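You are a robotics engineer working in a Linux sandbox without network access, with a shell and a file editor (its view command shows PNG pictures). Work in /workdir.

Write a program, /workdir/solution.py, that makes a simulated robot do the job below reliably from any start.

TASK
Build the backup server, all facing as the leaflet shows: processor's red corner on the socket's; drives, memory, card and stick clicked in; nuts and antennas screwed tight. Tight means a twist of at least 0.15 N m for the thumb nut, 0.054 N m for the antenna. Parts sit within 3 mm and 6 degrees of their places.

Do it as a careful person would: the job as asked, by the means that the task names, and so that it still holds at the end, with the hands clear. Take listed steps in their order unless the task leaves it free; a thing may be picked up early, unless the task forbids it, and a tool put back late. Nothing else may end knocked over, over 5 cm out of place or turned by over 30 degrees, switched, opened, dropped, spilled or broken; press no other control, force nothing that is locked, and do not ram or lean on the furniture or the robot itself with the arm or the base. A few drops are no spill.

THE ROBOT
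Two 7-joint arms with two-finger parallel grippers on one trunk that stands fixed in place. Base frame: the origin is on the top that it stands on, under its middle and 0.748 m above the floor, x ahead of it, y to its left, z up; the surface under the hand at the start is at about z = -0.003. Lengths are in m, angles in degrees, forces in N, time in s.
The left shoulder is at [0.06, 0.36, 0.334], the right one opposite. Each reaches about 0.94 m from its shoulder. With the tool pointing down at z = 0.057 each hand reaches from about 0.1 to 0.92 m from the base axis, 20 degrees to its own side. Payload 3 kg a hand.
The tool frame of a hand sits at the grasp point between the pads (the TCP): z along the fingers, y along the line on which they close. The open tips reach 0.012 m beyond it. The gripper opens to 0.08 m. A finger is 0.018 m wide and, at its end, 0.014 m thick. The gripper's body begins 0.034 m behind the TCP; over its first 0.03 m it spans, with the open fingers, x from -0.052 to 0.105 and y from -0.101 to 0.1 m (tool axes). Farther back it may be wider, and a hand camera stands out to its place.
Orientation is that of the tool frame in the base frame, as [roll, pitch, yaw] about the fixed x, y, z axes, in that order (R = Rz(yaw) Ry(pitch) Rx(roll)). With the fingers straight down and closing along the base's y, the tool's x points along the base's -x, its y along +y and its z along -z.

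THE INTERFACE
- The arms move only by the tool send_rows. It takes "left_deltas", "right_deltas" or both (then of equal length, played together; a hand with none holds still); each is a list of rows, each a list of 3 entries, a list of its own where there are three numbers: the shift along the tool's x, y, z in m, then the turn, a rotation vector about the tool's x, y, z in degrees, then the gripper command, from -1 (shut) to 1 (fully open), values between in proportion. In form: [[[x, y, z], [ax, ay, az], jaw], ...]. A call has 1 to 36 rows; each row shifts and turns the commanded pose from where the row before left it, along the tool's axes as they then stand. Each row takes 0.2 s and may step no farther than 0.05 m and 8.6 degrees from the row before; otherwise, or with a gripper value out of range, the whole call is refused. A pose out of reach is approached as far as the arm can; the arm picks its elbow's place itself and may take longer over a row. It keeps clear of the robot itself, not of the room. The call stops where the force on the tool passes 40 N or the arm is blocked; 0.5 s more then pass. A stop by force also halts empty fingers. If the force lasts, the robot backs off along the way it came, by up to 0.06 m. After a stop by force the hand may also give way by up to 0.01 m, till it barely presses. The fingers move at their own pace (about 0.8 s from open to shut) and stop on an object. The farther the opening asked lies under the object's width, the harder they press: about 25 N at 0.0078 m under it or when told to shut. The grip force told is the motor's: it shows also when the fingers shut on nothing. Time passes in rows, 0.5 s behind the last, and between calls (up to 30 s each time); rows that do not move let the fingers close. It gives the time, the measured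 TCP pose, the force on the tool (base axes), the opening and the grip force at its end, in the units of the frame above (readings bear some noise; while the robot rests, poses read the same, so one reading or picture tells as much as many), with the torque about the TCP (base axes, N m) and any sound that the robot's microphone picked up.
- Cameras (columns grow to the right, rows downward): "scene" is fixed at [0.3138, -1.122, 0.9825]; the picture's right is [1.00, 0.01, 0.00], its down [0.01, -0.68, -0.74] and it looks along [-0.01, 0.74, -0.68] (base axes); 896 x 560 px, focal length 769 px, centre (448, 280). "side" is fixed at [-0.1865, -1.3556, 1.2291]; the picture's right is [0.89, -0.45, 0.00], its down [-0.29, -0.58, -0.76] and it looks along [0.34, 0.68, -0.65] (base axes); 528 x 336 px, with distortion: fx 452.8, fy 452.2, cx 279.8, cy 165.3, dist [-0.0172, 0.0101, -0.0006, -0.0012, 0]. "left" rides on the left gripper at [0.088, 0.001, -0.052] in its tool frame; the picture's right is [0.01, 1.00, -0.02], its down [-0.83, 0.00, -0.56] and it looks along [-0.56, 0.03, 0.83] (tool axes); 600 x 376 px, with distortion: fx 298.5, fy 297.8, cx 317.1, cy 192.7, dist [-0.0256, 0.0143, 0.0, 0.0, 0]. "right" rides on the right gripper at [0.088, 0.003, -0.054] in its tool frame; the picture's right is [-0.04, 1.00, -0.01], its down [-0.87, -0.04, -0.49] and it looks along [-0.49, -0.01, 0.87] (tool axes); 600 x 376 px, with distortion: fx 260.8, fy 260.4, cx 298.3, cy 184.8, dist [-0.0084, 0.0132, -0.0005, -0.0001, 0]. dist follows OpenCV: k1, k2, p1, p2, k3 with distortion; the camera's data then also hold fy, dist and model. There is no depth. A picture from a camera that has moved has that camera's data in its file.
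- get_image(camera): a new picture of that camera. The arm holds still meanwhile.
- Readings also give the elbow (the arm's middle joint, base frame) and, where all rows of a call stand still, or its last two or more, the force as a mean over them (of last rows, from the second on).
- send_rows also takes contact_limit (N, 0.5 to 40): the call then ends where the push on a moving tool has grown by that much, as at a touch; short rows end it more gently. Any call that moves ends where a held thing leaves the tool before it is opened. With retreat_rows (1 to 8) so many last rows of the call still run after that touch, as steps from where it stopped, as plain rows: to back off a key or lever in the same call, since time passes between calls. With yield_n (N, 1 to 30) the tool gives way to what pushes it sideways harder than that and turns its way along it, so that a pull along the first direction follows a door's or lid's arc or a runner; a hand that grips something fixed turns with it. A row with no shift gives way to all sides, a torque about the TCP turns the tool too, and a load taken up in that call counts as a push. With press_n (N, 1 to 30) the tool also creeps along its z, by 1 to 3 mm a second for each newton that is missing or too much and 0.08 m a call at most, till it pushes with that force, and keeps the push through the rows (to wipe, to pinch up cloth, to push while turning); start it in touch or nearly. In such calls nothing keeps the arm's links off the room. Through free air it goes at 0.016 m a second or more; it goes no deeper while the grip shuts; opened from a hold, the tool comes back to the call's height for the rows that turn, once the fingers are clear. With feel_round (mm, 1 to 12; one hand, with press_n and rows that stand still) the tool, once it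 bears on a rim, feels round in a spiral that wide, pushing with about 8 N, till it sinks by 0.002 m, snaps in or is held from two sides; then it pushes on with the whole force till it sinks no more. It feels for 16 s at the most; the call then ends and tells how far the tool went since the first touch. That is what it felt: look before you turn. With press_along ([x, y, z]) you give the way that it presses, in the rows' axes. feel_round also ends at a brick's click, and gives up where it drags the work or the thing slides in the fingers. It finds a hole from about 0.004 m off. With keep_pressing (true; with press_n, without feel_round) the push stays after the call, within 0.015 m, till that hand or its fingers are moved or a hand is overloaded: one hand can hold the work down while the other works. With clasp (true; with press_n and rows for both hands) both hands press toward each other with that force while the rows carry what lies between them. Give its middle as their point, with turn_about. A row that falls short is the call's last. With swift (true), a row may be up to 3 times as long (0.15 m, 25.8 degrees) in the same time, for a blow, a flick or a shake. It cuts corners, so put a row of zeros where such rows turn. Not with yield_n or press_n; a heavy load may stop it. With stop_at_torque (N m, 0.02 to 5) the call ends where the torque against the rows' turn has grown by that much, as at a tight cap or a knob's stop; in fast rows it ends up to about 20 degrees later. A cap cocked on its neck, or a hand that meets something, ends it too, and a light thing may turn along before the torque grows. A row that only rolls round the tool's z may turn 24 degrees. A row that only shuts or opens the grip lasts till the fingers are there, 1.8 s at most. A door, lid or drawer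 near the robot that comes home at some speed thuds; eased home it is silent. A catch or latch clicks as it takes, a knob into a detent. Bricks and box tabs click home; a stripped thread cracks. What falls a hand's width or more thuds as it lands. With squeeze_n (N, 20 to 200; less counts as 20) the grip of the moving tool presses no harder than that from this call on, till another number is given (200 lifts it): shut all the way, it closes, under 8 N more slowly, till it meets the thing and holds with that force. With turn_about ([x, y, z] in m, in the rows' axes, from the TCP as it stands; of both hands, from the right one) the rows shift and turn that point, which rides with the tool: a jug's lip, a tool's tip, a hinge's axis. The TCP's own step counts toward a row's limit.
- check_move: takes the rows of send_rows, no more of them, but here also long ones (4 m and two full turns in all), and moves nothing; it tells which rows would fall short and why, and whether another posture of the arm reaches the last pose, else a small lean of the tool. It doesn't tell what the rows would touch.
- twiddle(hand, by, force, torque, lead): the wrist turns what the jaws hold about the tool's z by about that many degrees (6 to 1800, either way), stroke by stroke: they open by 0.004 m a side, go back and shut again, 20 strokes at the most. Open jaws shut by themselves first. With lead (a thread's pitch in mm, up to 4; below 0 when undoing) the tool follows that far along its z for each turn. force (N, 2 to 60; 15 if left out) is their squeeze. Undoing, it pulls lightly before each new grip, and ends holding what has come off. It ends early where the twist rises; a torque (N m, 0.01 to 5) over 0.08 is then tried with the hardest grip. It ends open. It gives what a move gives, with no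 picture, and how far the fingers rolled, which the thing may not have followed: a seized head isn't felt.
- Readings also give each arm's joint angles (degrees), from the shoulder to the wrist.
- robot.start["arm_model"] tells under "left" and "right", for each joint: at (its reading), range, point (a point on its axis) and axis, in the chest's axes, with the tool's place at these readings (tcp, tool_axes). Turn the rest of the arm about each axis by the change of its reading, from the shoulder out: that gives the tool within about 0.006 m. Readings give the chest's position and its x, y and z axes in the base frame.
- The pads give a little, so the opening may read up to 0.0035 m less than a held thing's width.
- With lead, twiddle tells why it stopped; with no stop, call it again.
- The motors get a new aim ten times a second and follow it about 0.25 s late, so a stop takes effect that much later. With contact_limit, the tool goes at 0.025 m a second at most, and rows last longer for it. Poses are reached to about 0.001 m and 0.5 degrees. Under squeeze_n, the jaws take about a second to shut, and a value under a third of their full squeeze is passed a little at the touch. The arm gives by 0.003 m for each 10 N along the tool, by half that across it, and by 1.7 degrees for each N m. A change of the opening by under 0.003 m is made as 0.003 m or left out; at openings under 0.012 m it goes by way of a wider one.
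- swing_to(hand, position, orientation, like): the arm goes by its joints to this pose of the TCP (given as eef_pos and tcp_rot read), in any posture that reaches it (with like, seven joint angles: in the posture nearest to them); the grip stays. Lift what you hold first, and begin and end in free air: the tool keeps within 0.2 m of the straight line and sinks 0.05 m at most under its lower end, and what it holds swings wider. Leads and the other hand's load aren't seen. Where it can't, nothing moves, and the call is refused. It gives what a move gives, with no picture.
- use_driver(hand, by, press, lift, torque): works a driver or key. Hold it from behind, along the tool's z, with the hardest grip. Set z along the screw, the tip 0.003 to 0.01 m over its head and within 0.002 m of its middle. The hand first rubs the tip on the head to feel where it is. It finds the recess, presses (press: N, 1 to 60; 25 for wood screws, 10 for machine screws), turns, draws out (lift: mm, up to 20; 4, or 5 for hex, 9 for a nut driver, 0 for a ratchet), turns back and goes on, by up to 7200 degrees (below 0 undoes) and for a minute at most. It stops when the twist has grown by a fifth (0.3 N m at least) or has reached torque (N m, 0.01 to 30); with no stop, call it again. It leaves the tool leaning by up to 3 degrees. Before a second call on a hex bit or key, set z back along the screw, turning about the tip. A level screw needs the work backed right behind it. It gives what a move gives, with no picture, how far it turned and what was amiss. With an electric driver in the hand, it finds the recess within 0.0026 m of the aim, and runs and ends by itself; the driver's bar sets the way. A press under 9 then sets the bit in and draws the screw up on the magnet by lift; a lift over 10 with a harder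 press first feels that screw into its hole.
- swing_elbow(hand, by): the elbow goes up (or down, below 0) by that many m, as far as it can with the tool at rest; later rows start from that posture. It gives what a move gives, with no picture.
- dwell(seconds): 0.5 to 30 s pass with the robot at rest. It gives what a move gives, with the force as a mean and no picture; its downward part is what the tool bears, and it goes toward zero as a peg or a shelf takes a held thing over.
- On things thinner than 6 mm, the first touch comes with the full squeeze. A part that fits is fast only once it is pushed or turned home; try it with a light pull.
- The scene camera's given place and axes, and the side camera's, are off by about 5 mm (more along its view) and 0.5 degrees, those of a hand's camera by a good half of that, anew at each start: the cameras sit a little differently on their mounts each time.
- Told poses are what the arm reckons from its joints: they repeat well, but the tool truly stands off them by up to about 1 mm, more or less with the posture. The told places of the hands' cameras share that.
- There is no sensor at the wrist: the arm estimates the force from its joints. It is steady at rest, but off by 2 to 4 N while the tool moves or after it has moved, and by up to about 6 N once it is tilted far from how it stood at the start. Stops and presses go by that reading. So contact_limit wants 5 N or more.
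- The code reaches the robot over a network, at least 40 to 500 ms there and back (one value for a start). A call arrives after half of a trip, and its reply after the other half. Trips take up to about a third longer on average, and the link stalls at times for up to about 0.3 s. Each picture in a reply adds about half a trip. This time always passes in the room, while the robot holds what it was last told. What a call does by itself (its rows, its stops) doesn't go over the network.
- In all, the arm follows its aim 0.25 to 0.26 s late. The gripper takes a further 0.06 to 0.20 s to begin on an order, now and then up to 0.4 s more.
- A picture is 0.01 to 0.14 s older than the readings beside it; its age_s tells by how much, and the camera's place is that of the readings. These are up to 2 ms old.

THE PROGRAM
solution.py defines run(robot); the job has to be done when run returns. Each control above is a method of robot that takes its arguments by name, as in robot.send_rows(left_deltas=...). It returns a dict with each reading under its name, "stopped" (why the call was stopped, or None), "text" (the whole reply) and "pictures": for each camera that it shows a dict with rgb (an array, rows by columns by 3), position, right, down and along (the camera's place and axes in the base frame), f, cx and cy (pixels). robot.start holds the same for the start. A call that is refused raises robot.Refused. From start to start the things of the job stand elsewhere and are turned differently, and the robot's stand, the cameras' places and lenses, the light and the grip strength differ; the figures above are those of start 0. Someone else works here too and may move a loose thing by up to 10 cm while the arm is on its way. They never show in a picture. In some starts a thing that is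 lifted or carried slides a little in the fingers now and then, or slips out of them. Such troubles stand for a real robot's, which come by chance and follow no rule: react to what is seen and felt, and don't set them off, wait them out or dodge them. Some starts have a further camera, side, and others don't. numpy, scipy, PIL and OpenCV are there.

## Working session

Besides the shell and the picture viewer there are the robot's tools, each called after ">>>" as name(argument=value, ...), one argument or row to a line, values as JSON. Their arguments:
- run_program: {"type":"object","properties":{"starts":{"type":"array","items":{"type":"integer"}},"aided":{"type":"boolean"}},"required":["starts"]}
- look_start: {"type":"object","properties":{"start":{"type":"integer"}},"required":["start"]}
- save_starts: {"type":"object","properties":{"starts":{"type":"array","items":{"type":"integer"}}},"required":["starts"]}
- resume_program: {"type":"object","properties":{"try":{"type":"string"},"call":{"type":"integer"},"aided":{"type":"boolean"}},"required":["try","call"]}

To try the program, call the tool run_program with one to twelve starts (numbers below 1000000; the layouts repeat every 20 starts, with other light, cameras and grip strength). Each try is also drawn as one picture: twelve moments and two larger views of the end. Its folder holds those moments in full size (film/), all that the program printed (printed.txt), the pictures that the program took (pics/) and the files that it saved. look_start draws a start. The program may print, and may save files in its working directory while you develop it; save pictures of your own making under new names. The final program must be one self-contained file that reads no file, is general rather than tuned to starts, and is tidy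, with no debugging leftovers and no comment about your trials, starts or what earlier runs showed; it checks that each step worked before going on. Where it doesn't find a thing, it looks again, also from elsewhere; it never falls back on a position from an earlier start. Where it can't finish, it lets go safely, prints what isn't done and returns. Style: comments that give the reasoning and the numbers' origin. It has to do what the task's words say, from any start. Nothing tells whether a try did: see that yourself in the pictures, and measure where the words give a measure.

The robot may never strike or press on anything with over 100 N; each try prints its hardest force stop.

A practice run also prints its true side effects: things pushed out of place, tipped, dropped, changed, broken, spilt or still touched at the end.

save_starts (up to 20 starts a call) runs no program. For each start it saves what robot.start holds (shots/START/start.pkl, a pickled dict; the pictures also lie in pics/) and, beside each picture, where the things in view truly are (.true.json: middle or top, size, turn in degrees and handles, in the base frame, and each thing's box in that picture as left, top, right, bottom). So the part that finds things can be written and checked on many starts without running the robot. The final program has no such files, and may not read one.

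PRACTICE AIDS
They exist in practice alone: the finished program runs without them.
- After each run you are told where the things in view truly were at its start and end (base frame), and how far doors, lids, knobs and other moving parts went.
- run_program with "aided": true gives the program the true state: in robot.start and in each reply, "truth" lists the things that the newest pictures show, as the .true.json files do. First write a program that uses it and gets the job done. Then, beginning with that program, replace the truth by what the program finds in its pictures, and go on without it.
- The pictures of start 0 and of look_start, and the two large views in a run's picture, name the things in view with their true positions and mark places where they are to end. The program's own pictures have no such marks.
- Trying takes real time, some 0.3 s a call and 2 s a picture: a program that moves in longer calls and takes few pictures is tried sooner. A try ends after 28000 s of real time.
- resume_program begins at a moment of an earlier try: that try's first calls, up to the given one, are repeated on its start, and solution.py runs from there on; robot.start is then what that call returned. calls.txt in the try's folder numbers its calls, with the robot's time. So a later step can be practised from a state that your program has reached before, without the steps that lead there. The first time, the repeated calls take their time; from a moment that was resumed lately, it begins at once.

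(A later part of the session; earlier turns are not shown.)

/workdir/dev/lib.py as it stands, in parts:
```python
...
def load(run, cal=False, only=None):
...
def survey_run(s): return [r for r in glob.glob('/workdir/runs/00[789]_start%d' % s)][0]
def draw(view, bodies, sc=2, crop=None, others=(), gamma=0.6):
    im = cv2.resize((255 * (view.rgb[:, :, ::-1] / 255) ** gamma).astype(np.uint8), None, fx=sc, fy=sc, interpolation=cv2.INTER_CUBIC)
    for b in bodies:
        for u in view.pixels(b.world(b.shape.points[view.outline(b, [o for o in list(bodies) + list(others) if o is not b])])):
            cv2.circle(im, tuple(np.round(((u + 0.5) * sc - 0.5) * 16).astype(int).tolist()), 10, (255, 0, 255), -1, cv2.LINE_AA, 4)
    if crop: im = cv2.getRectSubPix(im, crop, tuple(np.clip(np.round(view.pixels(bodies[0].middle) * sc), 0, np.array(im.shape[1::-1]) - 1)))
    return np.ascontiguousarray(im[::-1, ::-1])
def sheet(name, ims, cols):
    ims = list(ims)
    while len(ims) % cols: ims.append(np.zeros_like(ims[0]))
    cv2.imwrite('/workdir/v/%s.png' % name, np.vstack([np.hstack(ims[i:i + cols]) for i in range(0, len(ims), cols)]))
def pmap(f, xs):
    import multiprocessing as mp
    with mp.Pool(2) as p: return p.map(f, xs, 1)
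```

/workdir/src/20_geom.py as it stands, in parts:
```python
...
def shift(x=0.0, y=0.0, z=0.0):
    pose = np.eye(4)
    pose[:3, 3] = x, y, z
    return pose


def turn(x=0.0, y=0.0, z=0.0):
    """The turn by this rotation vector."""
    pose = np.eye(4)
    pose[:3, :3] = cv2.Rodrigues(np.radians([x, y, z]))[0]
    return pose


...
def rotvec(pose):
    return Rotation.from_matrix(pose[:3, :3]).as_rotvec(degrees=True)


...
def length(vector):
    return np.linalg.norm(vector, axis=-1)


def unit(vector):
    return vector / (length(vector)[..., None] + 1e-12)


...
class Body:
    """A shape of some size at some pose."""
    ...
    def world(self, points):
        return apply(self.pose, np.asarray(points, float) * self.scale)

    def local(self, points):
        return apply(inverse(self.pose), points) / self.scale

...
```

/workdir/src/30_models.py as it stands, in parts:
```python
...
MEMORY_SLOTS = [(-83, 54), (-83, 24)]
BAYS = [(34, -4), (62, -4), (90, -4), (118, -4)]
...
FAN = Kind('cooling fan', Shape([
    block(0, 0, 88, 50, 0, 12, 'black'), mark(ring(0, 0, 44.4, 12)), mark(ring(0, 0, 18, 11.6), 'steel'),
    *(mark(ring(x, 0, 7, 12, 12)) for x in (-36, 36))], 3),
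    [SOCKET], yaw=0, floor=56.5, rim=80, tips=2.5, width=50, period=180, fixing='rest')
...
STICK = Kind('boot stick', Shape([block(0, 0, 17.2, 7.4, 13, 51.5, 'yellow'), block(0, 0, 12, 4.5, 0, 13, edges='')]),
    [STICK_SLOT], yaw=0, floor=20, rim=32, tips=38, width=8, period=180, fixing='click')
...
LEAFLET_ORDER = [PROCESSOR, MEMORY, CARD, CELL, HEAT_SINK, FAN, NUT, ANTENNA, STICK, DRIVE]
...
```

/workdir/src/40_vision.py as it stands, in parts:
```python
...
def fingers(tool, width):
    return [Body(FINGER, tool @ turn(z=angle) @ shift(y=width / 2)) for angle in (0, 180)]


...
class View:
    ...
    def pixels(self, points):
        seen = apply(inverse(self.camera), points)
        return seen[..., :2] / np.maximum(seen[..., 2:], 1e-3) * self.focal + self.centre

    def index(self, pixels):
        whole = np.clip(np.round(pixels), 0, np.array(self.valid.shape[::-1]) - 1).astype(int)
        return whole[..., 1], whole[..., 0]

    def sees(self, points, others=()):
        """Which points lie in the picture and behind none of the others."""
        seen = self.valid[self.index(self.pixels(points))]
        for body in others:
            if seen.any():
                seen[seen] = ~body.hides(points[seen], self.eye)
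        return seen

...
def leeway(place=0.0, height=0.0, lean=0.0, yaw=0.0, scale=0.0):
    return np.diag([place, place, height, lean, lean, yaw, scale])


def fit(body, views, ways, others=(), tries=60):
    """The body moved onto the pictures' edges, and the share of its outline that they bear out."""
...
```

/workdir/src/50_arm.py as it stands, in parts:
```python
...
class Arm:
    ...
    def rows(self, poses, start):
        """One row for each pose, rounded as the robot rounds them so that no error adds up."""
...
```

```bash
cd /workdir && cat dev/e7.py dev/rec.py dev/lib.py dev/t_cal.py
```

```text
import traceback
np.set_printoptions(precision=2, suppress=True, linewidth=200)
LOG = open('log.txt', 'w')
def log(*a): print(*a, file=LOG, flush=True)
def six(T): return np.r_[T[:3, 3], rotvec(T)].round(1)
def spun(T, angle): return nudged(T, np.r_[0, 0, 0, 0, 0, angle], T[:3, 3])
class Part:
    def __init__(self, kind, body): self.kind, self.body, self.place = kind, body, None
class Job:
    def __init__(self, robot):
        self.robot = robot; self.arms = [Arm(robot, 'left'), Arm(robot, 'right')]; self.parts = []; self.truth = {}; self.server = None
    def look(self, arm):
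        v = arm.look()
        for t in self.robot.truth:
            if not any(k[0] == t['name'] and length(np.subtract(k[1], t['centre'])) < .004 for k in self.truth): self.truth[t['name'], tuple(t['centre'])] = t
        return v
    def bodies(self, but=None): return [p.body for p in self.parts if p is not but] + ([self.server] if self.server else [])
    def room(self, arm, pose, opening, but=None, held=None):
        mine = arm.hand(pose, opening) + ([but.body.at(pose @ held)] if held is not None else [])
        return min([a.gap(b) for a in mine for b in self.bodies(but)] + [99])
    def way(self, arm, a, b, but=None, held=None):
        for h in max(a[2, 3], b[2, 3]) + np.arange(0, 300, 30):
            r = arm.route(a, b, h)
            if all(self.room(arm, p, arm.opening, but, held) > 12 for p in r if p[2, 3] > h - 1): break
        return r
    def go(self, arm, T, but=None, held=None): arm.move(self.way(arm, arm.aim, T, but, held))
    def home(self, arm): return tool_pose((300, arm.side * 660, 330), arm.side * 40)
    def park(self, arm):
        if length((arm.aim - self.home(arm))[:3, 3]) > 20: self.go(arm, self.home(arm))
    def survey(self):
        t = [t for t in self.robot.start['truth'] if t['name'] == 'backup server'][0]; c = np.array(t['centre']) * 1000; c[2] = 20; views = []
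        for a in self.arms: a.move([tool_pose((*a.aim[:2, 3], 330))])
        for a in sorted(self.arms, key=lambda a: -a.side * a.aim[1, 3]): self.park(a)
        for a in self.arms:
            self.go(a, a.viewpoint(np.array([380, a.side * 330, 0]), 400, 0, 5)); self.look(a)
            az = np.degrees(np.arctan2(*(c - a.shoulder)[1::-1]))
            for tw, sl, d in ((0, 0, 290), (75, 20, 270), (-10, 38, 250), (-90, 20, 270), (-175, 40, 250)):
                self.go(a, a.viewpoint(c, d, az + a.side * tw, sl)); views.append(self.look(a))
            self.park(a)
        B = Body(SERVER, shift(c[0], c[1], -4) @ turn(z=t['yaw']), t['size'][0] / .28)
        self.server = B = calibrate(calibrate(B, views, leeway(4, 8, .3, 1.5)), views, leeway(.7, 1, .1, .2))
        _pk.dump((B.pose, B.scale, {a.name: a.mount.error for a in self.arms}), open('cal.pk', 'wb')); log('server', six(B.pose), B.scale)
        for t in self.truth.values():
            for k in LEAFLET_ORDER:
                if k.name == t['name'] and t['tilt'] < 20:
                    self.parts.append(Part(k, Body(k.shape, shift(t['centre'][0] * 1e3, t['centre'][1] * 1e3, t['foot_top_z'][0] * 1e3) @ turn(z=t['yaw'] + k.yaw), B.scale)))
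    def seat(self, kind, place, angle, z=None): return self.server.pose @ shift(*np.r_[place, kind.floor if z is None else z] * self.server.scale) @ turn(z=kind.yaw + angle)
    def plan(self, part, place):
        k = part.kind; S = self.server.scale; options = []; opening = min(k.width * S + 10, 80)
        for arm, g, pitch in itertools.product(self.arms, range(0, 360, min(k.period, 180)), (0, -10, 10, -20, 20, -30, 30) if k.width < 10 and not k.round else (0,)):
            grip = tool_pose((0, 0, k.tips * S + TIP * np.cos(np.radians(pitch)) + 7 * abs(np.sin(np.radians(pitch)))), g, pitch); take = part.body.pose @ grip
            if not -40 < arm.strain(take) < 110: continue
            r1 = self.room(arm, take, opening, part)
            for angle in range(0, 360, k.period):
                put = self.seat(k, place, angle) @ grip
                cost = abs(pitch) + sum(abs(arm.strain(p)) + max(0, abs(arm.twist(p)) - 120) + abs(arm.twist(p)) * .03 + length(arm.wrist(p)) * .01 for p in (take, put))
                options.append((cost + 10 * max(0, 5 - r1), arm, grip, angle, take, put, r1))
        options = sorted(options, key=lambda o: o[0])[:40]
        options = sorted([(o[0] + 20 * max(0, 3 - r), *o[1:], r) for o in options for r in [self.room(o[1], o[5], k.width * S + 4, part)]], key=lambda o: o[0])
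        for cost, arm, grip, angle, take, put, r1, r2 in options[:16]:
            for o in self.arms:
                if o is not arm: self.park(o)
            ok = arm.reaches(arm.route(arm.aim, take, max(arm.aim[2, 3], 200)) + arm.route(take, put, 230))
            log(' option', round(cost), arm.name, 'lean', round(180 - lean_of(take)), 'strain', round(arm.strain(take)), round(arm.strain(put)), 'twist', round(arm.twist(take)), round(arm.twist(put)), 'room', round(r1, 1), round(r2, 1), ok)
            if ok: return arm, grip, angle, opening
        raise Trouble('no reach')
    def true(self, part):
        t = min([t for t in self.robot.truth if t['name'] == part.kind.name], key=lambda t: length(np.array(t['centre']) * 1e3 - part.body.middle), default=None)
        return t and ((np.array(t['centre']) * 1e3 - part.body.middle).round(1), 'foot', round((t['foot_top_z'][0] * 1e3 - self.server.pose[2, 3]) / self.server.scale, 1), 'tilt', t['tilt'])
    def do(self, part, place):
        k = part.kind; S = self.server.scale; log('==', k.name, self.robot.n)
        arm, grip, angle, opening = self.plan(part, place); arm.opening = 80; take = part.body.pose @ grip; views = []
        for a in (-60 * np.sign(arm.twist(take)), 0):
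            for h in range(50, 200, 15):
                T = arm.eased(shift(z=h) @ spun(take, a))
                if self.room(arm, T, 80) > 15: break
            self.go(arm, T); views.append(self.look(arm))
        old = part.body; part.body, sc = fit(part.body, views, leeway(1.5, 1, 1.5 if k.width < 10 else .1, 1.5), self.bodies(part)); log(' fit', six(inverse(old.pose) @ part.body.pose), round(sc, 2))
        take = part.body.pose @ grip; arm.set_jaws(opening); arm.move([shift(z=25) @ take]); arm.move([take], 10); log(' at', six(inverse(take) @ arm.pose)); self.look(arm)
        held = inverse(arm.pose) @ part.body.pose
        arm.set_jaws(0); log(' width', arm.width, arm.reply[arm.name + '_grasp_force'], arm.force, six(inverse(take) @ arm.pose))
        y = held[:3, 1] * np.sign(held[1, 1])
        held = nudged(held, np.r_[0, 0, 0, np.degrees(np.cross(y, [0, 1, 0]))], np.zeros(3)); held[1, 3] = 0
        arm.move([shift(z=16) @ arm.aim], 5); self.look(arm)
        goal = lambda z: self.seat(k, place, angle, z) @ inverse(held)
        self.go(arm, goal(k.rim + 12), part, held); v = self.look(arm); part.body = part.body.at(v.tool @ held)
        old = self.server; self.server, sc = fit(self.server, [v], leeway(1, 1, 0, .3), [p.body for p in self.parts]); log(' server', six(inverse(old.pose) @ self.server.pose), round(sc, 2), 'true held', self.true(part), arm.width)
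        arm.move([goal(k.rim + 2)]); rel = lambda: six(inverse(self.seat(k, place, 0)) @ arm.pose @ held @ turn(z=-angle)); log(' over', rel())
        def show(n): log('', n, rel(), arm.force, [l for l in arm.reply['text'].split('\n') if not l.startswith(('left_', 'right_', 'chest', 'stops so', 'left joints', 'right joints'))])
        stopped = arm.follow([goal(k.floor - 3)], 2, contact_limit=6); show('down')
        if rel()[2] > (k.rim - k.floor) * S - 2:
            arm.follow([arm.aim], press_n=10, feel_round=2, press_along=(-arm.aim[2, :3]).tolist()); show('feel')
        if k.fixing == 'click' or k is PROCESSOR:
            arm.follow([arm.aim] * 12, press_n=28 if k.fixing == 'click' else 8, press_along=(-arm.aim[2, :3]).tolist()); show('press')
        if k.round:
            for i in range(3):
                arm.call('twiddle', hand=arm.name, by=1800, torque=k.fixing * 1.35, lead=1); show('twiddle')
                if arm.reply['stopped']: break
        self.look(arm)
        arm.set_jaws(k.width * S + 5); arm.move([shift(z=25) @ arm.aim], 8); arm.opening = 80; arm.move([arm.eased(shift(z=25) @ arm.aim)]); views = [self.look(arm)]
        part.body = part.body.at(self.seat(k, place, angle)); part.place = place
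        self.go(arm, spun(arm.aim, -70 * np.sign(arm.twist(arm.aim)))); views.append(self.look(arm))
        b, sc = fit(part.body, views, leeway(.5, 3, 1, .5), self.bodies(part)); log(' seated', six(inverse(part.body.pose) @ b.pose), round(sc, 2), 'true', self.true(part))
def run(robot):
    job = Job(Recorder(robot)); job.survey()
    for k in LEAFLET_ORDER:
        for part, place in zip([p for p in job.parts if p.kind is k], k.places):
            try: job.do(part, place)
            except Exception:
                log(traceback.format_exc()[-400:])
                for a in job.arms:
                    if a.aim[2, 3] < 200: a.set_jaws(a.width + 6); a.follow([shift(z=60) @ a.aim])
    for a in job.arms: job.park(a)

import pickle as _pk, time as _time
class Recorder:
    def __init__(self, robot):
        self._r = robot; self.Refused = robot.Refused; self.start = robot.start; self._f = open('rec.pk', 'wb'); self.n = 0; self.t = 0; self.truth = robot.start.get('truth')
        self._save('start', {}, robot.start)
    def _save(self, name, kw, rep):
        if isinstance(rep, dict): rep = {**rep, 'pictures': {c: {k: v for k, v in p.items() if k != 'rgb'} for c, p in rep.get('pictures', {}).items()}}
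        _pk.dump((name, kw, rep), self._f); self._f.flush()
    def __getattr__(self, name):
        def f(**kw):
            try: rep = getattr(self._r, name)(**kw)
            except self._r.Refused as e:
                self._save(name, kw, 'REFUSED ' + str(e)); raise
            self._save(name, kw, rep); self.n += 1; self.t = rep.get('time', self.t)
            if rep.get('truth'): self.truth = rep['truth']
            return rep
        return f
import glob, pickle, sys, time, os
os.environ['OPENBLAS_NUM_THREADS']='1'
for f in sorted(glob.glob('/workdir/src/*.py')): exec(compile(open(f).read(), f, 'exec'))
cv2.setNumThreads(1)
np.set_printoptions(precision=2, suppress=True, linewidth=200)
def records(run):
    f = open(run + '/rec.pk', 'rb'); out = []
    while True:
        try: out.append(pickle.load(f))
        except Exception: break
    files = [p for p in sorted(glob.glob(run + '/pics/*.png'), key=lambda p: int(p.split('/')[-1].split('_')[0])) if not p.split('/')[-1].startswith('000')]; k = 0
    for name, kw, rep in out:
        if isinstance(rep, dict):
            for c, p in rep['pictures'].items():
                if name == 'start': p['file'] = run + '/pics/000_%s.png' % c
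                elif k < len(files): p['file'] = files[k]; assert c in files[k], (c, files[k]); k += 1
    return out
def load(run, cal=False, only=None):
    mounts = {'left': Mount(), 'right': Mount()}; views = []; truth = {}
    if cal:
        P, S, M = pickle.load(open(run + '/cal.pk', 'rb'))[:3]; load.server = Body(SERVER, P, S)
        for h in M: mounts[h].error = M[h]
    for n, (name, kw, rep) in enumerate(records(run)):
        if not isinstance(rep, dict): continue
        if 'left_eef_pos' in rep: st = rep
        for t in rep.get('truth') or []:
            if 'centre' in t and not any(k[0] == t['name'] and length(np.subtract(k[1], t['centre'])) < .004 for k in truth): truth[t['name'], tuple(t['centre'])] = t
        for h, p in rep['pictures'].items():
            if h in mounts and 'file' in p and (only is None or n in only or len(mounts[h].readings) < 12):
                T = shift(*np.array(st[h + '_eef_pos']) * 1000); T[:3, :3] = Rotation.from_euler('xyz', st[h + '_tcp_rot'], degrees=True).as_matrix()
                v = View({**p, 'rgb': cv2.imread(p['file'])[:, :, ::-1]}, mounts[h], T, st[h + '_gripper_width'] * 1000); v.hand = h; v.file = p['file']; v.truth = rep.get('truth'); v.state = st; v.n = n; views.append(v)
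    return [v for v in views if only is None or v.n in only], mounts, list(truth.values())
def survey_run(s): return [r for r in glob.glob('/workdir/runs/00[789]_start%d' % s)][0]
def draw(view, bodies, sc=2, crop=None, others=(), gamma=0.6):
    im = cv2.resize((255 * (view.rgb[:, :, ::-1] / 255) ** gamma).astype(np.uint8), None, fx=sc, fy=sc, interpolation=cv2.INTER_CUBIC)
    for b in bodies:
        for u in view.pixels(b.world(b.shape.points[view.outline(b, [o for o in list(bodies) + list(others) if o is not b])])):
            cv2.circle(im, tuple(np.round(((u + 0.5) * sc - 0.5) * 16).astype(int).tolist()), 10, (255, 0, 255), -1, cv2.LINE_AA, 4)
    if crop: im = cv2.getRectSubPix(im, crop, tuple(np.clip(np.round(view.pixels(bodies[0].middle) * sc), 0, np.array(im.shape[1::-1]) - 1)))
    return np.ascontiguousarray(im[::-1, ::-1])
def sheet(name, ims, cols):
    ims = list(ims)
    while len(ims) % cols: ims.append(np.zeros_like(ims[0]))
    cv2.imwrite('/workdir/v/%s.png' % name, np.vstack([np.hstack(ims[i:i + cols]) for i in range(0, len(ims), cols)]))
def pmap(f, xs):
    import multiprocessing as mp
    with mp.Pool(2) as p: return p.map(f, xs, 1)
exec(open('lib.py').read())
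def find_server(views):
    step=4; xs,ys=np.arange(0,640,step),np.arange(-440,440,step)
    grid=np.dstack([*np.meshgrid(xs,ys),np.full((len(ys),len(xs)),PRINT_TOP-4)])
    tot=0;cnt=0.5
    for v in views:
        at=v.index(v.pixels(grid)); r,g,b=np.moveaxis(v.rgb[at],2,0)
        tot=tot+v.valid[at]*(g>1.15*np.maximum(r,b)+2); cnt=cnt+v.valid[at]
    green=np.float32(tot/cnt); best=[]
    span=np.arange(-45,46)*step; pts=np.dstack([*np.meshgrid(span,span),np.zeros((91,91))]).reshape(-1,3)
    for sc in (0.93,0.97,1.01,1.05):
        p=pts/sc; eye=np.array([0,0,1e4])
        t=np.float32(SERVER.hides(p+[0,0,PRINT_TOP-1],eye)&~SERVER.hides(p+[0,0,PRINT_TOP+1],eye)).reshape(91,91)
        for yaw in range(0,360,2):
            m=cv2.matchTemplate(green,cv2.warpAffine(t,cv2.getRotationMatrix2D((45,45),-yaw,1),(91,91)),cv2.TM_CCOEFF_NORMED)
            _,s,_,(i,j)=cv2.minMaxLoc(m); best.append((s,xs[i+45],ys[j+45],yaw,sc))
    s,x,y,yaw,sc=max(best); return Body(SERVER,shift(x,y,-4)@turn(z=yaw),sc),s
def one(s):
    views,mounts,T=load(survey_run(s)); t=[t for t in T if t['name']=='backup server'][0]; t0=time.time()
    B,sc=find_server(views[2:9]); t1=time.time(); cv=views[6:14]+views[18:26]
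    e0=np.r_[B.pose[:2,3]-np.array(t['centre'][:2])*1e3,wrap(yaw_of(B.pose)-t['yaw']),B.scale*280-t['size'][0]*1e3]
    B=calibrate(calibrate(B,cv,leeway(4,8,.3,1.5)),cv,leeway(.7,1,.1,.2)); scores,sl=calibrate.debug
    e=np.r_[B.pose[:2,3]-np.array(t['centre'][:2])*1e3,B.pose[2,3]-t['foot_top_z'][0]*1e3,wrap(yaw_of(B.pose)-t['yaw']),B.scale*280-t['size'][0]*1e3]
    pickle.dump((B.pose,B.scale,{h:m.error for h,m in mounts.items()}),open(survey_run(s)+'/cal.pk','wb'))
    return '%2d %.2f %s -> %s sc %.2f/%.2f n%d slack %.2f %.2f mounts %s %s t %.0f %.0f'%(s,sc,e0.round(),e.round(1),min(scores),np.median(scores),len(sl),abs(sl[:,:3]).max(),abs(sl[:,3:]).max(),mounts['left'].error[:3,3].round(1),mounts['right'].error[:3,3].round(1),t1-t0,time.time()-t1)
if __name__=='__main__': print('\n'.join(pmap(one,range(20))))
```

View /workdir/start0/pics/000_scene.png

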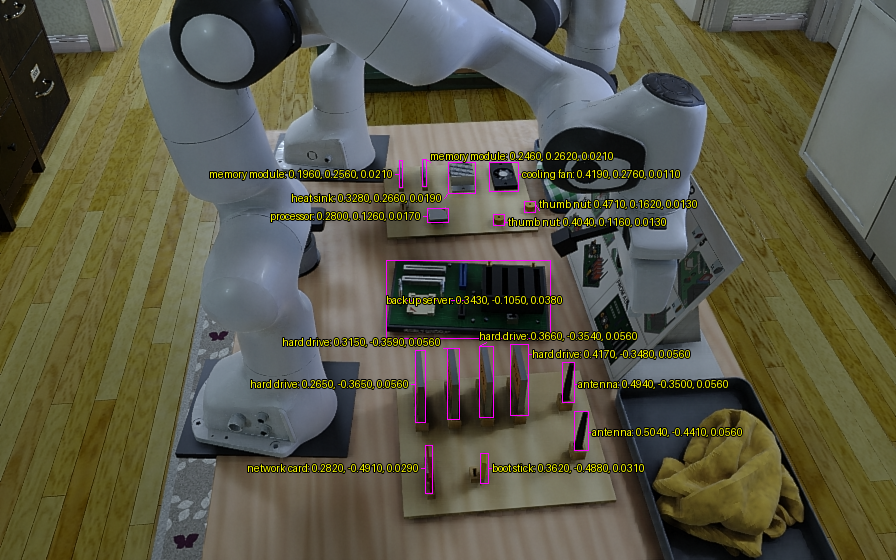

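```bash
cd /workdir && cat dev/e5.py dev/e8.py dev/ik.py dev/mont.py; ls runs/012_start7 runs/012_start7/film; head -c 3500 v/truth.txt; ls v | head -80
```

```text
def run(robot):
    robot = Recorder(robot); log = open('log.txt', 'w')
    srv = [t for t in robot.start['truth'] if t['name'] == 'backup server'][0]; c = np.array(srv['centre']) * 1000; c[2] = 20
    arms = [Arm(robot, 'left'), Arm(robot, 'right')]
    def go(a, T):
        s = a.follow(a.arc(a.aim, T)); e = inverse(T) @ a.pose
        print(a.name, T[:3, 3].round(), s, e[:3, 3].round(1), rotvec(e).round(1), a.reply[a.name + '_joint angles'], a.reply[a.name + '_elbow'], file=log)
    def park(a): go(a, tool_pose((260, a.side * 660, 330), a.side * 56))
    for a in arms:
        a.mount.note(inverse(a.pose) @ View(robot.start['pictures'][a.name], a.mount, 80).told)
        a.follow(a.line(a.aim, tool_pose((*a.aim[:2, 3], 370))))
    for a in sorted(arms, key=lambda a: -a.side * a.aim[1, 3]):
        go(a, tool_pose((380, a.side * 600, 370), a.side * 30)); a.call('swing_elbow', hand=a.name, by=0.3); print(a.reply[a.name + '_joint angles'], a.reply['time'], file=log)
    for a in arms:
        s = a.side
        for y, slants in ((420, (15, -12)), (260, (3, 3)), (100, (15, -12))):
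            z = 330 if s > 0 else 380
            for x, sl in list(zip((250, 420), slants))[::1 if y != 260 else -1]:
                go(a, a.viewpoint(np.array([x, s * y - 40 * (s < 0), z]), 0, 0, sl)); a.look()
        go(a, a.viewpoint(np.array([400, 0, 0]), 480, 0, 12)); a.look()
        az = np.degrees(np.arctan2(*(c - a.shoulder)[1::-1]))
        for tw, sl, d in ((0, 0, 290), (75, 20, 270), (-10, 38, 250), (-90, 20, 270), (-175, 40, 250)):
            go(a, a.viewpoint(c, d, az + s * tw, sl)); a.look()
        a.follow(a.line(a.aim, shift(z=80) @ a.aim))
        park(a)
    log.close()
def run(robot):
    log = open('log.txt', 'w'); L, R = arms = [Arm(robot, 'left'), Arm(robot, 'right')]
    def swing(a, T, like):
        a.call('swing_to', hand=a.name, position=(T[:3, 3] / 1000).tolist(), orientation=Rotation.from_matrix(T[:3, :3]).as_euler('xyz', degrees=True).tolist(), like=(np.array(like) * [a.side, 1, a.side, 1, a.side, 1, a.side]).tolist())
        print(a.name, a.reply['stopped'], a.reply['time'], a.reply[a.name + '_joint angles'], file=log)
    park = lambda a: swing(a, tool_pose((70, a.side * 790, 400), a.side * 85), [0, -15, -85, 125, -15, 55, 0])
    ready = lambda a: swing(a, tool_pose((440, a.side * 360, 350), 0), [0, -20, 0, 140, 0, 60, 0])
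    for a in arms: a.move([tool_pose((*a.aim[:2, 3], 350))])
    for a in sorted(arms, key=lambda a: -a.side * a.aim[1, 3]): park(a)
    def ok(a, T):
        poses = a.route(a.aim, T, 200); picked = [poses[i] for i in sorted(set(np.linspace(len(poses) - 1, 0, 36).round().astype(int)))]
        t = robot.check_move(**{a.name + '_deltas': a.rows(picked, a.aim)[0]})['text']
        return '' if 'fall short' not in t else ('O' if 'other arm' in t else 'B' if 'body' in t else 'J' if 'joint' in t else 'R') + ('+' if 'another posture' in t else '-')
    for a in arms:
        ready(a); s = a.side; a.move(a.route(a.aim, tool_pose((400, 0, 200), -s * 45), 300))
        for name, y, z, h, p in [('far face', -330, 60, -90, 0), ('far face', -400, 60, -90, 0), ('far face', -300, 110, -90, 0), ('far face', -200, 110, -90, 0), ('far face', -245, 35, -90, 20), ('far edge camout', -330, 60, 180, 0), ('far edge camout', -330, 60, 180, 15), ('far edge camout', -430, 60, 180, 0), ('far edge camout', -300, 110, 180, 0),
                                 ('near face', 490, 55, -90, 0), ('near face', 490, 55, -90, -20), ('near face', 490, 55, -90, 20), ('near face', 450, 55, -90, 30), ('near face', 450, 55, 90, -30), ('near edge camout', 450, 55, 180, 20), ('near edge camout', 450, 55, 180, 35), ('near edge camin', 450, 55, 0, -20), ('near edge camin', 450, 55, 0, -35), ('near edge camin', 450, 55, 0, -50), ('near edge camin', 330, 110, 0, -35), ('near edge camin', 330, 110, 0, -50)]:
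            lo, hi, why = 100, 356, ''
            for k in range(5):
                x = (lo + hi) // 2; r = ok(a, tool_pose((x, s * y, z), s * h, p)); why += '%d%s ' % (x, r)
                if r: lo = x
                else: hi = x
            print(name, y, z, h, p, 'min x', hi, '|', why, file=log)
        park(a)
    log.close()
import pickle
for f in ['../src/10_head.py', '../src/20_geom.py','../src/40_vision.py','../src/50_arm.py']: exec(open(f).read())
from scipy.optimize import least_squares
np.set_printoptions(precision=1,suppress=True,linewidth=200)
m=pickle.load(open('/workdir/shots/0/start.pkl','rb'))['arm_model']['left']
P=np.array(m['point'])*1e3+[0,0,334]; A=np.array(m['axis']); T0=shift(*np.array(m['tcp'])*1e3+[0,0,334]); T0[:3,:3]=np.array(m['tool_axes']).T; R=np.array(m['range'])
def fk(q):
    T=np.eye(4)
    for p,a,d in zip(P,A,q-np.array(m['at'])): T=T@shift(*p)@turn(*a*d)@shift(*-p)
    return T@T0
def ik(T):
    best=None
    for q0 in ([0,-20,0,160,0,60,0],[60,-50,-40,165,60,60,0],[-60,-50,40,165,-60,60,0],[90,80,-90,165,60,60,0],[0,-80,0,165,0,90,0]):
        def f(q): e=inverse(T)@fk(q); return np.r_[e[:3,3],5*rotvec(e),1e-3*(q-q0)]
        s=least_squares(f,q0,bounds=(R[:,0]+1,R[:,1]-1),max_nfev=40)
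        if s.cost<.1: return s.x
if __name__=='__main__':
  for z in (30,60,110,180,250):
    for r in range(120,330,20):
        q=ik(tool_pose((60+r,360,z)))
        if q is not None:
            print(z,r,q)
            if abs(q[0])<5: break
import sys, pickle, cv2, numpy as np
# usage: mont.py out cols scale rot gamma files...
out, cols, sc, rot, gam = sys.argv[1], int(sys.argv[2]), float(sys.argv[3]), int(sys.argv[4]), float(sys.argv[5])
ims=[]
for f in sys.argv[6:]:
    im = pickle.load(open(f,'rb'))['rgb'][:,:,::-1] if f.endswith('pkl') else cv2.imread(f)
    if rot: im = im[::-1,::-1]
    im = cv2.resize(np.ascontiguousarray(im), None, fx=sc, fy=sc, interpolation=cv2.INTER_CUBIC if sc>1 else cv2.INTER_AREA)
    im = (255*(im/255.)**gam).astype(np.uint8)
    cv2.putText(im, '/'.join(f.split('/')[-3:]).replace('pics/','')[-34:], (3,12), 0, 0.4, (0,255,255), 1)
    ims.append(im)
H=max(i.shape[0] for i in ims); W=max(i.shape[1] for i in ims)
ims=[np.pad(i,((0,H-i.shape[0]),(0,W-i.shape[1]),(0,0))) for i in ims]
while len(ims)%cols: ims.append(np.zeros_like(ims[0]))
cv2.imwrite('/workdir/v/'+out+'.png', np.vstack([np.hstack(ims[i:i+cols]) for i in range(0,len(ims),cols)]))
runs/012_start7:
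cal.pk
calls.txt
film
film.png
log.txt
pics
printed.txt
rec.pk
solution.py

runs/012_start7/film:
00_0s.png
01_25s.png
02_56s.png
03_81s.png
04_115s.png
05_150s.png
06_194s.png
07_248s.png
08_332s.png
09_402s.png
10_567s.png
11_676s.png
0 ['scene', 'right', 'left', 'side'] [ 0.3138 -1.122   0.9825] [-0.0103  0.7352 -0.6777] 769.3 (560, 896, 3) [0.5402, 0.1054, 0.2571] [0.5435, -0.3734, 0.2987] [0.0002, -0.0001, 0.3339]
1 ['scene', 'right', 'left', 'side'] [ 0.2558 -0.7003  0.8715] [ 0.1508  0.5359 -0.8307] 680.6 (560, 896, 3) [0.6574, 0.2024, 0.3133] [0.5952, -0.3264, 0.3239] [0.0001, -0.0, 0.3341]
2 ['scene', 'right', 'left', 'side'] [ 0.2535 -0.6613  0.8471] [ 0.1065  0.5626 -0.8198] 690.3 (560, 896, 3) [0.5592, 0.3183, 0.2855] [0.5182, -0.1577, 0.3157] [-0.0, -0.0001, 0.334]
3 ['scene', 'right', 'left', 'side'] [0.0354 0.6643 0.7482] [ 0.3756 -0.5925 -0.7126] 732.4 (560, 896, 3) [0.5502, 0.2696, 0.295] [0.5107, -0.2073, 0.2518] [-0.0001, -0.0001, 0.3341]
4 ['scene', 'right', 'left', 'side'] [1.044  0.4405 1.1423] [-0.5544 -0.3022 -0.7754] 769.3 (560, 896, 3) [0.5098, 0.2308, 0.2895] [0.6488, -0.1768, 0.2905] [0.0, -0.0002, 0.334]
5 ['scene', 'right', 'left', 'side'] [ 4.000e-04 -7.057e-01  8.265e-01] [ 0.328  0.533 -0.78 ] 705.6 (560, 896, 3) [0.6138, 0.1935, 0.2494] [0.4973, -0.2571, 0.2532] [0.0001, -0.0, 0.3339]
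6 ['scene', 'right', 'left', 'side'] [ 0.327  -0.6619  0.7808] [ 0.0182  0.6989 -0.715 ] 558.3 (560, 896, 3) [0.498, 0.45, 0.2523] [0.5909, -0.0769, 0.3477] [0.0, -0.0001, 0.3341]
7 ['scene', 'right', 'left', 'side'] [ 0.0398 -0.7569  0.6629] [ 0.3954  0.6922 -0.6038] 629.2 (560, 896, 3) [0.5491, 0.2527, 0.2932] [0.6345, -0.1738, 0.2826] [0.0, 0.0001, 0.3339]
8 ['scene', 'right', 'left', 'side'] [0.3495 0.6459 0.7057] [-0.0691 -0.7302 -0.6797] 626.8 (560, 896, 3) [0.5343, 0.0182, 0.2547] [0.4349, -0.3266, 0.272] [0.0001, 0.0001, 0.3341]
9 ['scene', 'right', 'left', 'side'] [0.1122 0.6985 0.8129] [ 0.1979 -0.6029 -0.7729] 718.7 (560, 896, 3) [0.4417, 0.3435, 0.3258] [0.6201, -0.1455, 0.2756] [0.0, 0.0, 0.334]
10 ['scene', 'right', 'left', 'side'] [0.1703 0.7196 0.7177] [ 0.2041 -0.7397 -0.6412] 592.8 (560, 896, 3) [0.5706, 0.2733, 0.2902] [0.4895, -0.2706, 0.2573] [-0.0001, -0.0, 0.3339]
11 ['scene', 'right', 'left', 'side'] [ 0.5497 -0.8274  0.7857] [-0.268   0.6867 -0.6758] 679.4 (560, 896, 3) [0.6783, 0.1298, 0.2556] [0.6946, -0.3603, 0.2554] [-0.0, -0.0001, 0.3341]
12 ['scene', 'right', 'left', 'side'] [0.2049 0.9594 0.6404] [ 0.0463 -0.8209 -0.5692] 614.7 (560, 896, 3) [0.453, 0.4181, 0.3352] [0.4819, 0.0519, 0.261] [-0.0, -0.0001, 0.334]
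13 ['scene', 'right', 'left', 'side'] [ 0.083  -0.7689  0.8406] [ 0.2825  0.5514 -0.7849] 676.6 (560, 896, 3) [0.5536, 0.0825, 0.3321] [0.478, -0.3387, 0.3465] [-0.0001, -0.0001, 0.3342]
14 ['scene', 'right', 'left', 'side'] [ 0.0056 -0.7013  0.8258] [ 0.3665  0.5819 -0.726 ] 518.3 (560, 896, 3) [0.6628, 0.1901, 0.355] [0.4581, -0.3641, 0.3136] [-0.0001, 0.0001, 0.334]
15 ['scene', 'right', 'left', 'side'] [0.2597 0.7528 0.6641] [ 0.0765 -0.7979 -0.5979] 611.2 (560, 896, 3) [0.5673, 0.1906, 0.336] [0.6055, -0.2059, 0.333] [0.0002, 0.0001, 0.334]
16 ['scene', 'right', 'left', 'side'] [0.3352 0.6664 0.8245] [-0.0418 -0.6263 -0.7785] 698.3 (560, 896, 3) [0.5691, 0.2193, 0.3263] [0.6161, -0.2444, 0.3348] [0.0, 0.0002, 0.334]
17 ['scene', 'right', 'left', 'side'] [ 0.0358 -0.7249  0.8139] [ 0.3185  0.5467 -0.7744] 707.4 (560, 896, 3) [0.6471, 0.1469, 0.342] [0.44, -0.3167, 0.3216] [-0.0001, 0.0, 0.3338]
18 ['scene', 'right', 'left', 'side'] [0.4477 0.6403 0.7689] [-0.1679 -0.6177 -0.7683] 628.9 (560, 896, 3) [0.6477, 0.2075, 0.2934] [0.4943, -0.2406, 0.3073] [0.0, 0.0, 0.3342]
19 ['scene', 'right', 'left', 'side'] [0.081 a.png
b.png
c.png
scenes0.png
scenes18.png
scenes9.png
truth.txt
```

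```bash
cd /workdir/dev && cat > t.py <<'E'
exec(open('lib.py').read())
s=int(sys.argv[1]); views,mounts,T=load(survey_run(s),cal=True)
sheet('a',[draw(v,[],sc=0.8) for v in views[2:9]+views[14:21]],3)
E
python3 t.py 12; sed -n 21,75p ../v/truth.txt | cut -c1-220 | head -30
```

```text
--- 0
   backup server [0.343, -0.105, 0.038] [0.286, 0.178, 0.082] -2.0 0 [-0.003, 0.079] {}
   processor [0.28, 0.126, 0.017] [0.038, 0.038, 0.006] -172.0 0 [0.014, 0.02] {}
   heat sink [0.328, 0.266, 0.019] [0.09, 0.049, 0.029] -84.0 0 [0.005, 0.033] {}
   cooling fan [0.419, 0.276, 0.011] [0.09, 0.051, 0.012] -84.0 0 [0.005, 0.017] {}
   hard drive [0.265, -0.365, 0.056] [0.01, 0.071, 0.102] -174.0 0 [0.005, 0.107] {}
   hard drive [0.315, -0.359, 0.056] [0.01, 0.071, 0.102] -174.0 0 [0.005, 0.107] {}
   hard drive [0.366, -0.354, 0.056] [0.01, 0.071, 0.102] -174.0 0 [0.005, 0.107] {}
   hard drive [0.417, -0.348, 0.056] [0.01, 0.071, 0.102] -174.0 0 [0.005, 0.107] {}
   memory module [0.196, 0.256, 0.021] [0.069, 0.003, 0.033] 96.0 0 [0.005, 0.038] {}
   memory module [0.246, 0.262, 0.021] [0.069, 0.003, 0.033] 96.0 0 [0.005, 0.038] {}
   network card [0.282, -0.491, 0.029] [0.006, 0.055, 0.049] -174.0 1 [0.005, 0.054] {}
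   boot stick [0.362, -0.488, 0.031] [0.018, 0.008, 0.053] -95.0 0 [0.005, 0.058] {}
   thumb nut [0.404, 0.116, 0.013] [0.022, 0.022, 0.016] 134.0 0 [0.005, 0.021] {}
   antenna [0.494, -0.35, 0.056] [0.012, 0.012, 0.102] -174.0 0 [0.005, 0.107] {}
   thumb nut [0.471, 0.162, 0.013] [0.022, 0.022, 0.016] 70.0 0 [0.005, 0.021] {}
   antenna [0.504, -0.441, 0.056] [0.012, 0.012, 0.102] -174.0 0 [0.005, 0.107] {}
--- 1
   backup server [0.399, -0.067, 0.041] [0.288, 0.179, 0.083] 92.0 0 [-0.001, 0.082] {}
   coin cell [0.251, 0.221, 0.018] [0.003, 0.021, 0.021] -16.0 0 [0.007, 0.028] {}
   processor [0.296, 0.174, 0.019] [0.039, 0.039, 0.006] 174.0 0 [0.017, 0.022] {}
   heat sink [0.367, 0.308, 0.022] [0.091, 0.049, 0.029] -94.0 0 [0.007, 0.036] {}
   cooling fan [0.459, 0.302, 0.013] [0.091, 0.052, 0.012] -94.0 0 [0.007, 0.02] {}
   hard drive [0.229, -0.301, 0.059] [0.01, 0.072, 0.103] 1.0 0 [0.007, 0.11] {}
   hard drive [0.281, -0.301, 0.059] [0.01, 0.072, 0.103] 1.0 0 [0.007, 0.11] {}
   hard drive [0.354, -0.3, 0.059] [0.01, 0.072, 0.103] 175.0 0 [0.007, 0.11] {}
   hard drive [0.4, -0.277, 0.059] [0.01, 0.072, 0.103] 6.0 0 [0.007, 0.11] {}
   memory module [0.222, 0.318, 0.024] [0.07, 0.003, 0.033] 85.0 0 [0.007, 0.04] {}
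   memory module [0.278, 0.335, 0.024] [0.07, 0.003, 0.033] 86.0 0 [0.007, 0.04] {}
   network card [0.234, -0.43, 0.032] [0.006, 0.056, 0.049] -179.0 1 [0.007, 0.057] {}
```

View /workdir/v/a.png

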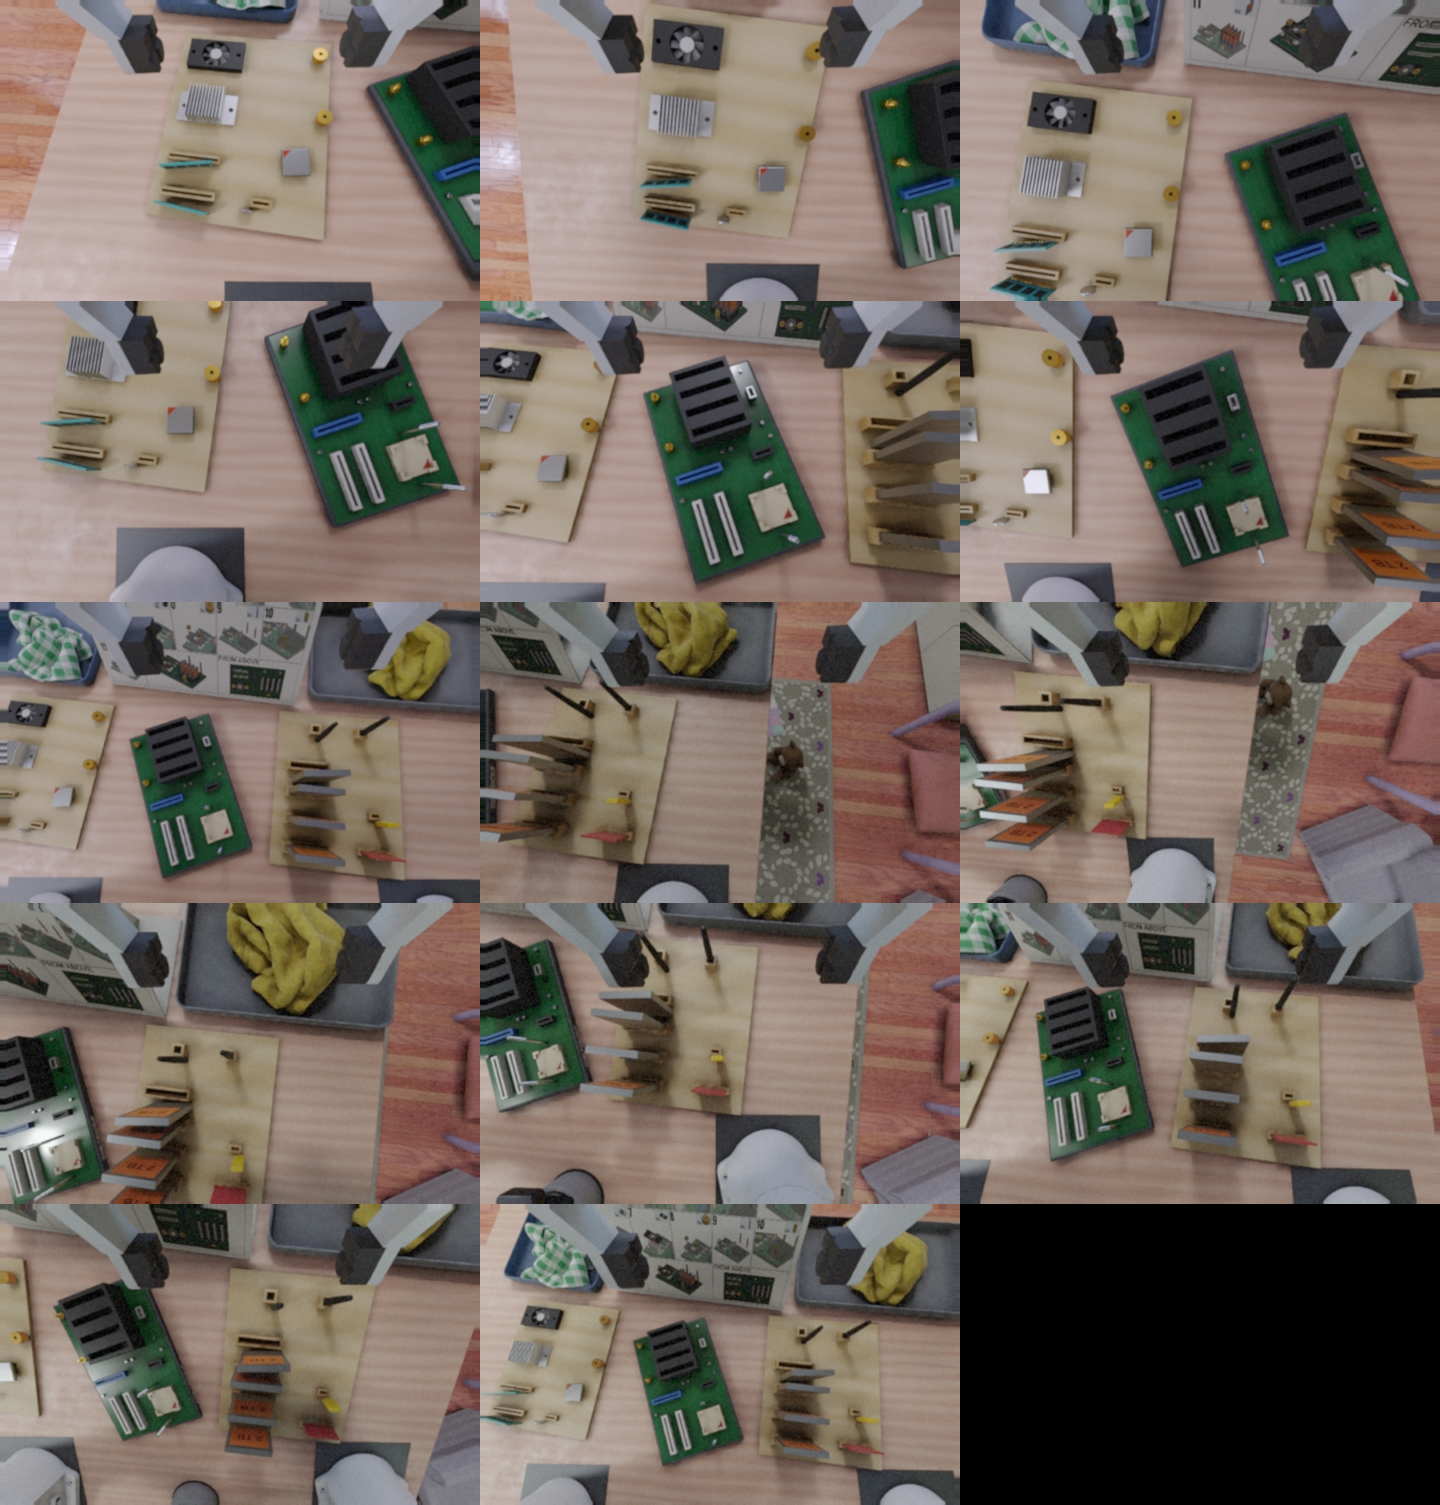

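```bash
cd /workdir/dev && cat >> lib.py <<'E'
def true_parts(T, S):
    out = []
    for t in T:
        for k in LEAFLET_ORDER:
            if k.name == t['name'] and t['tilt'] < 20:
                out.append((k, Body(k.shape, shift(t['centre'][0] * 1e3, t['centre'][1] * 1e3, t['foot_top_z'][0] * 1e3) @ turn(z=t['yaw'] + k.yaw), S)))
    return out
def six(T): return np.r_[T[:3, 3], rotvec(T)].round(1)
E
cat > t_col.py <<'E'
exec(open('lib.py').read())
def one(s):
    views,mounts,T=load(survey_run(s),cal=True); B=load.server; P=true_parts(T,B.scale); vs=views[2:9]+views[14:21]; rows=[]
    allb=[b for k,b in P]+[B]
    for v in views[2:]:
        def add(name,pts,others=()):
            ok=v.sees(pts,others)
            for c in v.rgb[v.index(v.pixels(pts[ok]))]: rows.append((s,v.hand,name,*c))
        add('ref slot',B.world([(x+dx,y+dy,29.2) for x,y in MEMORY_SLOTS for dx in range(-30,31,15) for dy in (-4,4)]),allb)
        add('ref cage',B.world([(x+14,y+dy,56.2) for x,y in BAYS[:3] for dy in range(-30,31,15)]),allb)
        add('pcb',B.world([(x,y,19.2) for x,y in [(60,62),(90,62),(20,-66),(-30,0),(10,10),(-100,2),(110,-66)]]),allb)
        for f in fingers(v.tool,80):
            for c in v.rgb[v.index(v.pixels(f.world([(9,15,-14),(9,17,-17)])))]: rows.append((s,v.hand,'ref finger',*c))
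    for k,b in P:
        b,sc=fit(b,vs,leeway(1,1,.5,1),[o for o in allb if o is not b])
        oth=[o for o in allb if length(o.middle-b.middle)>5]
        for v in vs:
            sh=b.shape; pts=b.world(sh.spots+0.3*sh.facing); fac=(unit(b.local(v.eye)-sh.spots)*sh.facing).sum(1)>0.3
            ok=v.sees(pts,oth+[b])&fac
            for c,n in zip(v.rgb[v.index(v.pixels(pts[ok]))],sh.colours[ok]): rows.append((s,v.hand,k.name+' '+n,*c))
            if k in (FAN,STICK):
                pts=b.world([(0,30,0),(0,-30,0)]); ok=v.sees(pts,allb)
                for c in v.rgb[v.index(v.pixels(pts[ok]))]: rows.append((s,v.hand,'mat',*c))
    return rows
if __name__=='__main__': pickle.dump(sum(pmap(one,range(20)),[]),open('../v/col.pk','wb'))
E
time python3 t_col.py; cat > t.py <<'E'
import pickle, numpy as np
np.set_printoptions(precision=2,suppress=True,linewidth=200)
R=pickle.load(open('../v/col.pk','rb')); s=np.array([r[0] for r in R]); h=np.array([r[1] for r in R]); n=np.array([r[2] for r in R]); c=np.array([r[3:] for r in R])
for i in range(20):
  for hh in ('left','right'):
    print(i,hh[0],*[np.median(c[(s==i)&(h==hh)&(n==k)],0).round().astype(int) for k in ('ref slot','ref cage','ref finger','processor steel','mat','pcb')])
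E
python3 t.py
```

```text
0 l [128 130 129] [20 21 23] [125 132 136] [71 67 65] [112 100  72] [11 40 20]
0 r [144 139 137] [33 32 35] [113 115 118] [73 63 49] [124 105  77] [14 38 21]
1 l [160 158 160] [34 32 37] [114 117 127] [97 90 93] [102  90  70] [12 53 24]
1 r [173 157 159] [40 35 39] [114 106 117] [110  81  78] [91 71 56] [14 53 25]
2 l [118 122 114] [22 23 23] [100 108 106] [84 85 77] [90 83 57] [11 32 19]
2 r [122 117 113] [26 24 25] [94 95 99] [94 72 61] [122 101  71] [10 30 17]
3 l [140 140 127] [24 23 22] [140 143 137] [109 103  90] [132 118  74] [15 40 22]
3 r [128 127 116] [27 26 27] [119 122 121] [106  96  79] [128 112  68] [13 33 18]
4 l [142 141 146] [14 14 17] [94 81 74] [88 81 85] [97 84 69] [ 8 35 21]
4 r [147 155 149] [17 18 20] [111 123 125] [96 83 72] [109 102  74] [10 37 24]
5 l [136 133 126] [18 17 18] [106 106 106] [99 91 85] [102  86  59] [ 8 32 19]
5 r [131 136 132] [15 16 17] [ 98 105  90] [88 89 90] [125 116  78] [ 6 32 19]
6 l [140 145 141] [18 19 20] [110 121 127] [81 81 77] [79 66 50] [11 40 24]
6 r [143 141 145] [23 23 26] [108 101  95] [95 72 67] [93 77 62] [14 41 26]
7 l [144 147 126] [14 14 12] [102  86  52] [84 76 62] [108  97  51] [ 6 36 15]
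7 r [149 150 140] [18 17 17] [115 121 129] [92 81 72] [91 75 34] [ 8 33 17]
8 l [106 104  97] [12 12 11] [ 97 100  95] [71 66 58] [74 63 37] [ 6 24  9]
8 r [121 126 123] [10 10 10] [100 113 112] [66 65 58] [84 79 51] [ 8 27 13]
9 l [114 100  92] [22 18 17] [98 89 89] [72 59 52] [74 57 31] [ 6 31  9]
9 r [123 113  97] [26 22 19] [112 109  96] [83 73 54] [83 69 35] [ 8 38 12]
10 l [122 126 125] [14 15 17] [109 110 112] [75 67 66] [79 73 48] [ 9 33 16]
10 r [108 109 113] [19 20 24] [ 88  92 102] [73 64 64] [62 51 35] [ 9 24 15]
11 l [105 103 105] [16 16 18] [105 106 120] [66 60 62] [96 83 63] [ 8 27 15]
11 r [116 119 112] [19 19 20] [108 118 119] [65 61 56] [99 83 59] [ 8 28 12]
12 l [111 109 114] [22 22 25] [106 106 118] [85 73 76] [87 75 57] [ 7 35 16]
12 r [124 125 123] [21 22 23] [ 91  95 101] [82 72 63] [87 72 47] [10 33 15]
13 l [128 125 122] [22 21 21] [103 105 108] [75 69 64] [76 63 41] [16 34 18]
13 r [150 146 139] [20 20 19] [124 124 125] [79 73 66] [120  99  63] [16 38 18]
14 l [142 144 136] [18 19 19] [118 121 113] [83 81 70] [92 83 62] [ 6 39 21]
14 r [153 158 154] [19 21 21] [ 95 107 109] [84 81 77] [108  99  77] [ 7 44 21]
15 l [181 175 165] [24 23 22] [152 148 150] [126 120 112] [121 104  81] [15 45 20]
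15 r [157 149 149] [23 22 23] [133 119 114] [130  98 101] [102  84  67] [16 39 21]
16 l [149 144 139] [22 21 22] [136 135 137] [115 100  96] [119 102  65] [16 37 20]
16 r [116 113 112] [18 18 20] [ 97 100 105] [88 80 81] [82 62 35] [ 8 24 11]
17 l [126 131 127] [17 18 18] [108 116 126] [77 77 74] [96 91 66] [ 8 33 19]
17 r [112 108  98] [27 25 24] [111 110 105] [70 57 47] [109  92  66] [ 9 31 14]
18 l [151 149 153] [14 14 15] [ 96  96 100] [90 81 85] [76 68 48] [ 8 35 17]
18 r [154 142 141] [16 14 15] [94 79 65] [95 82 76] [67 50 28] [ 8 31 12]
19 l [113 108  96] [16 15 15] [88 92 93] [78 74 64] [72 56 36] [ 9 23 11]
19 r [115 110 102] [17 16 17] [ 96  97 113] [79 61 57] [104  83  58] [ 8 27 12]
real	0m20.061s
user	0m38.397s
sys	0m0.387s
```

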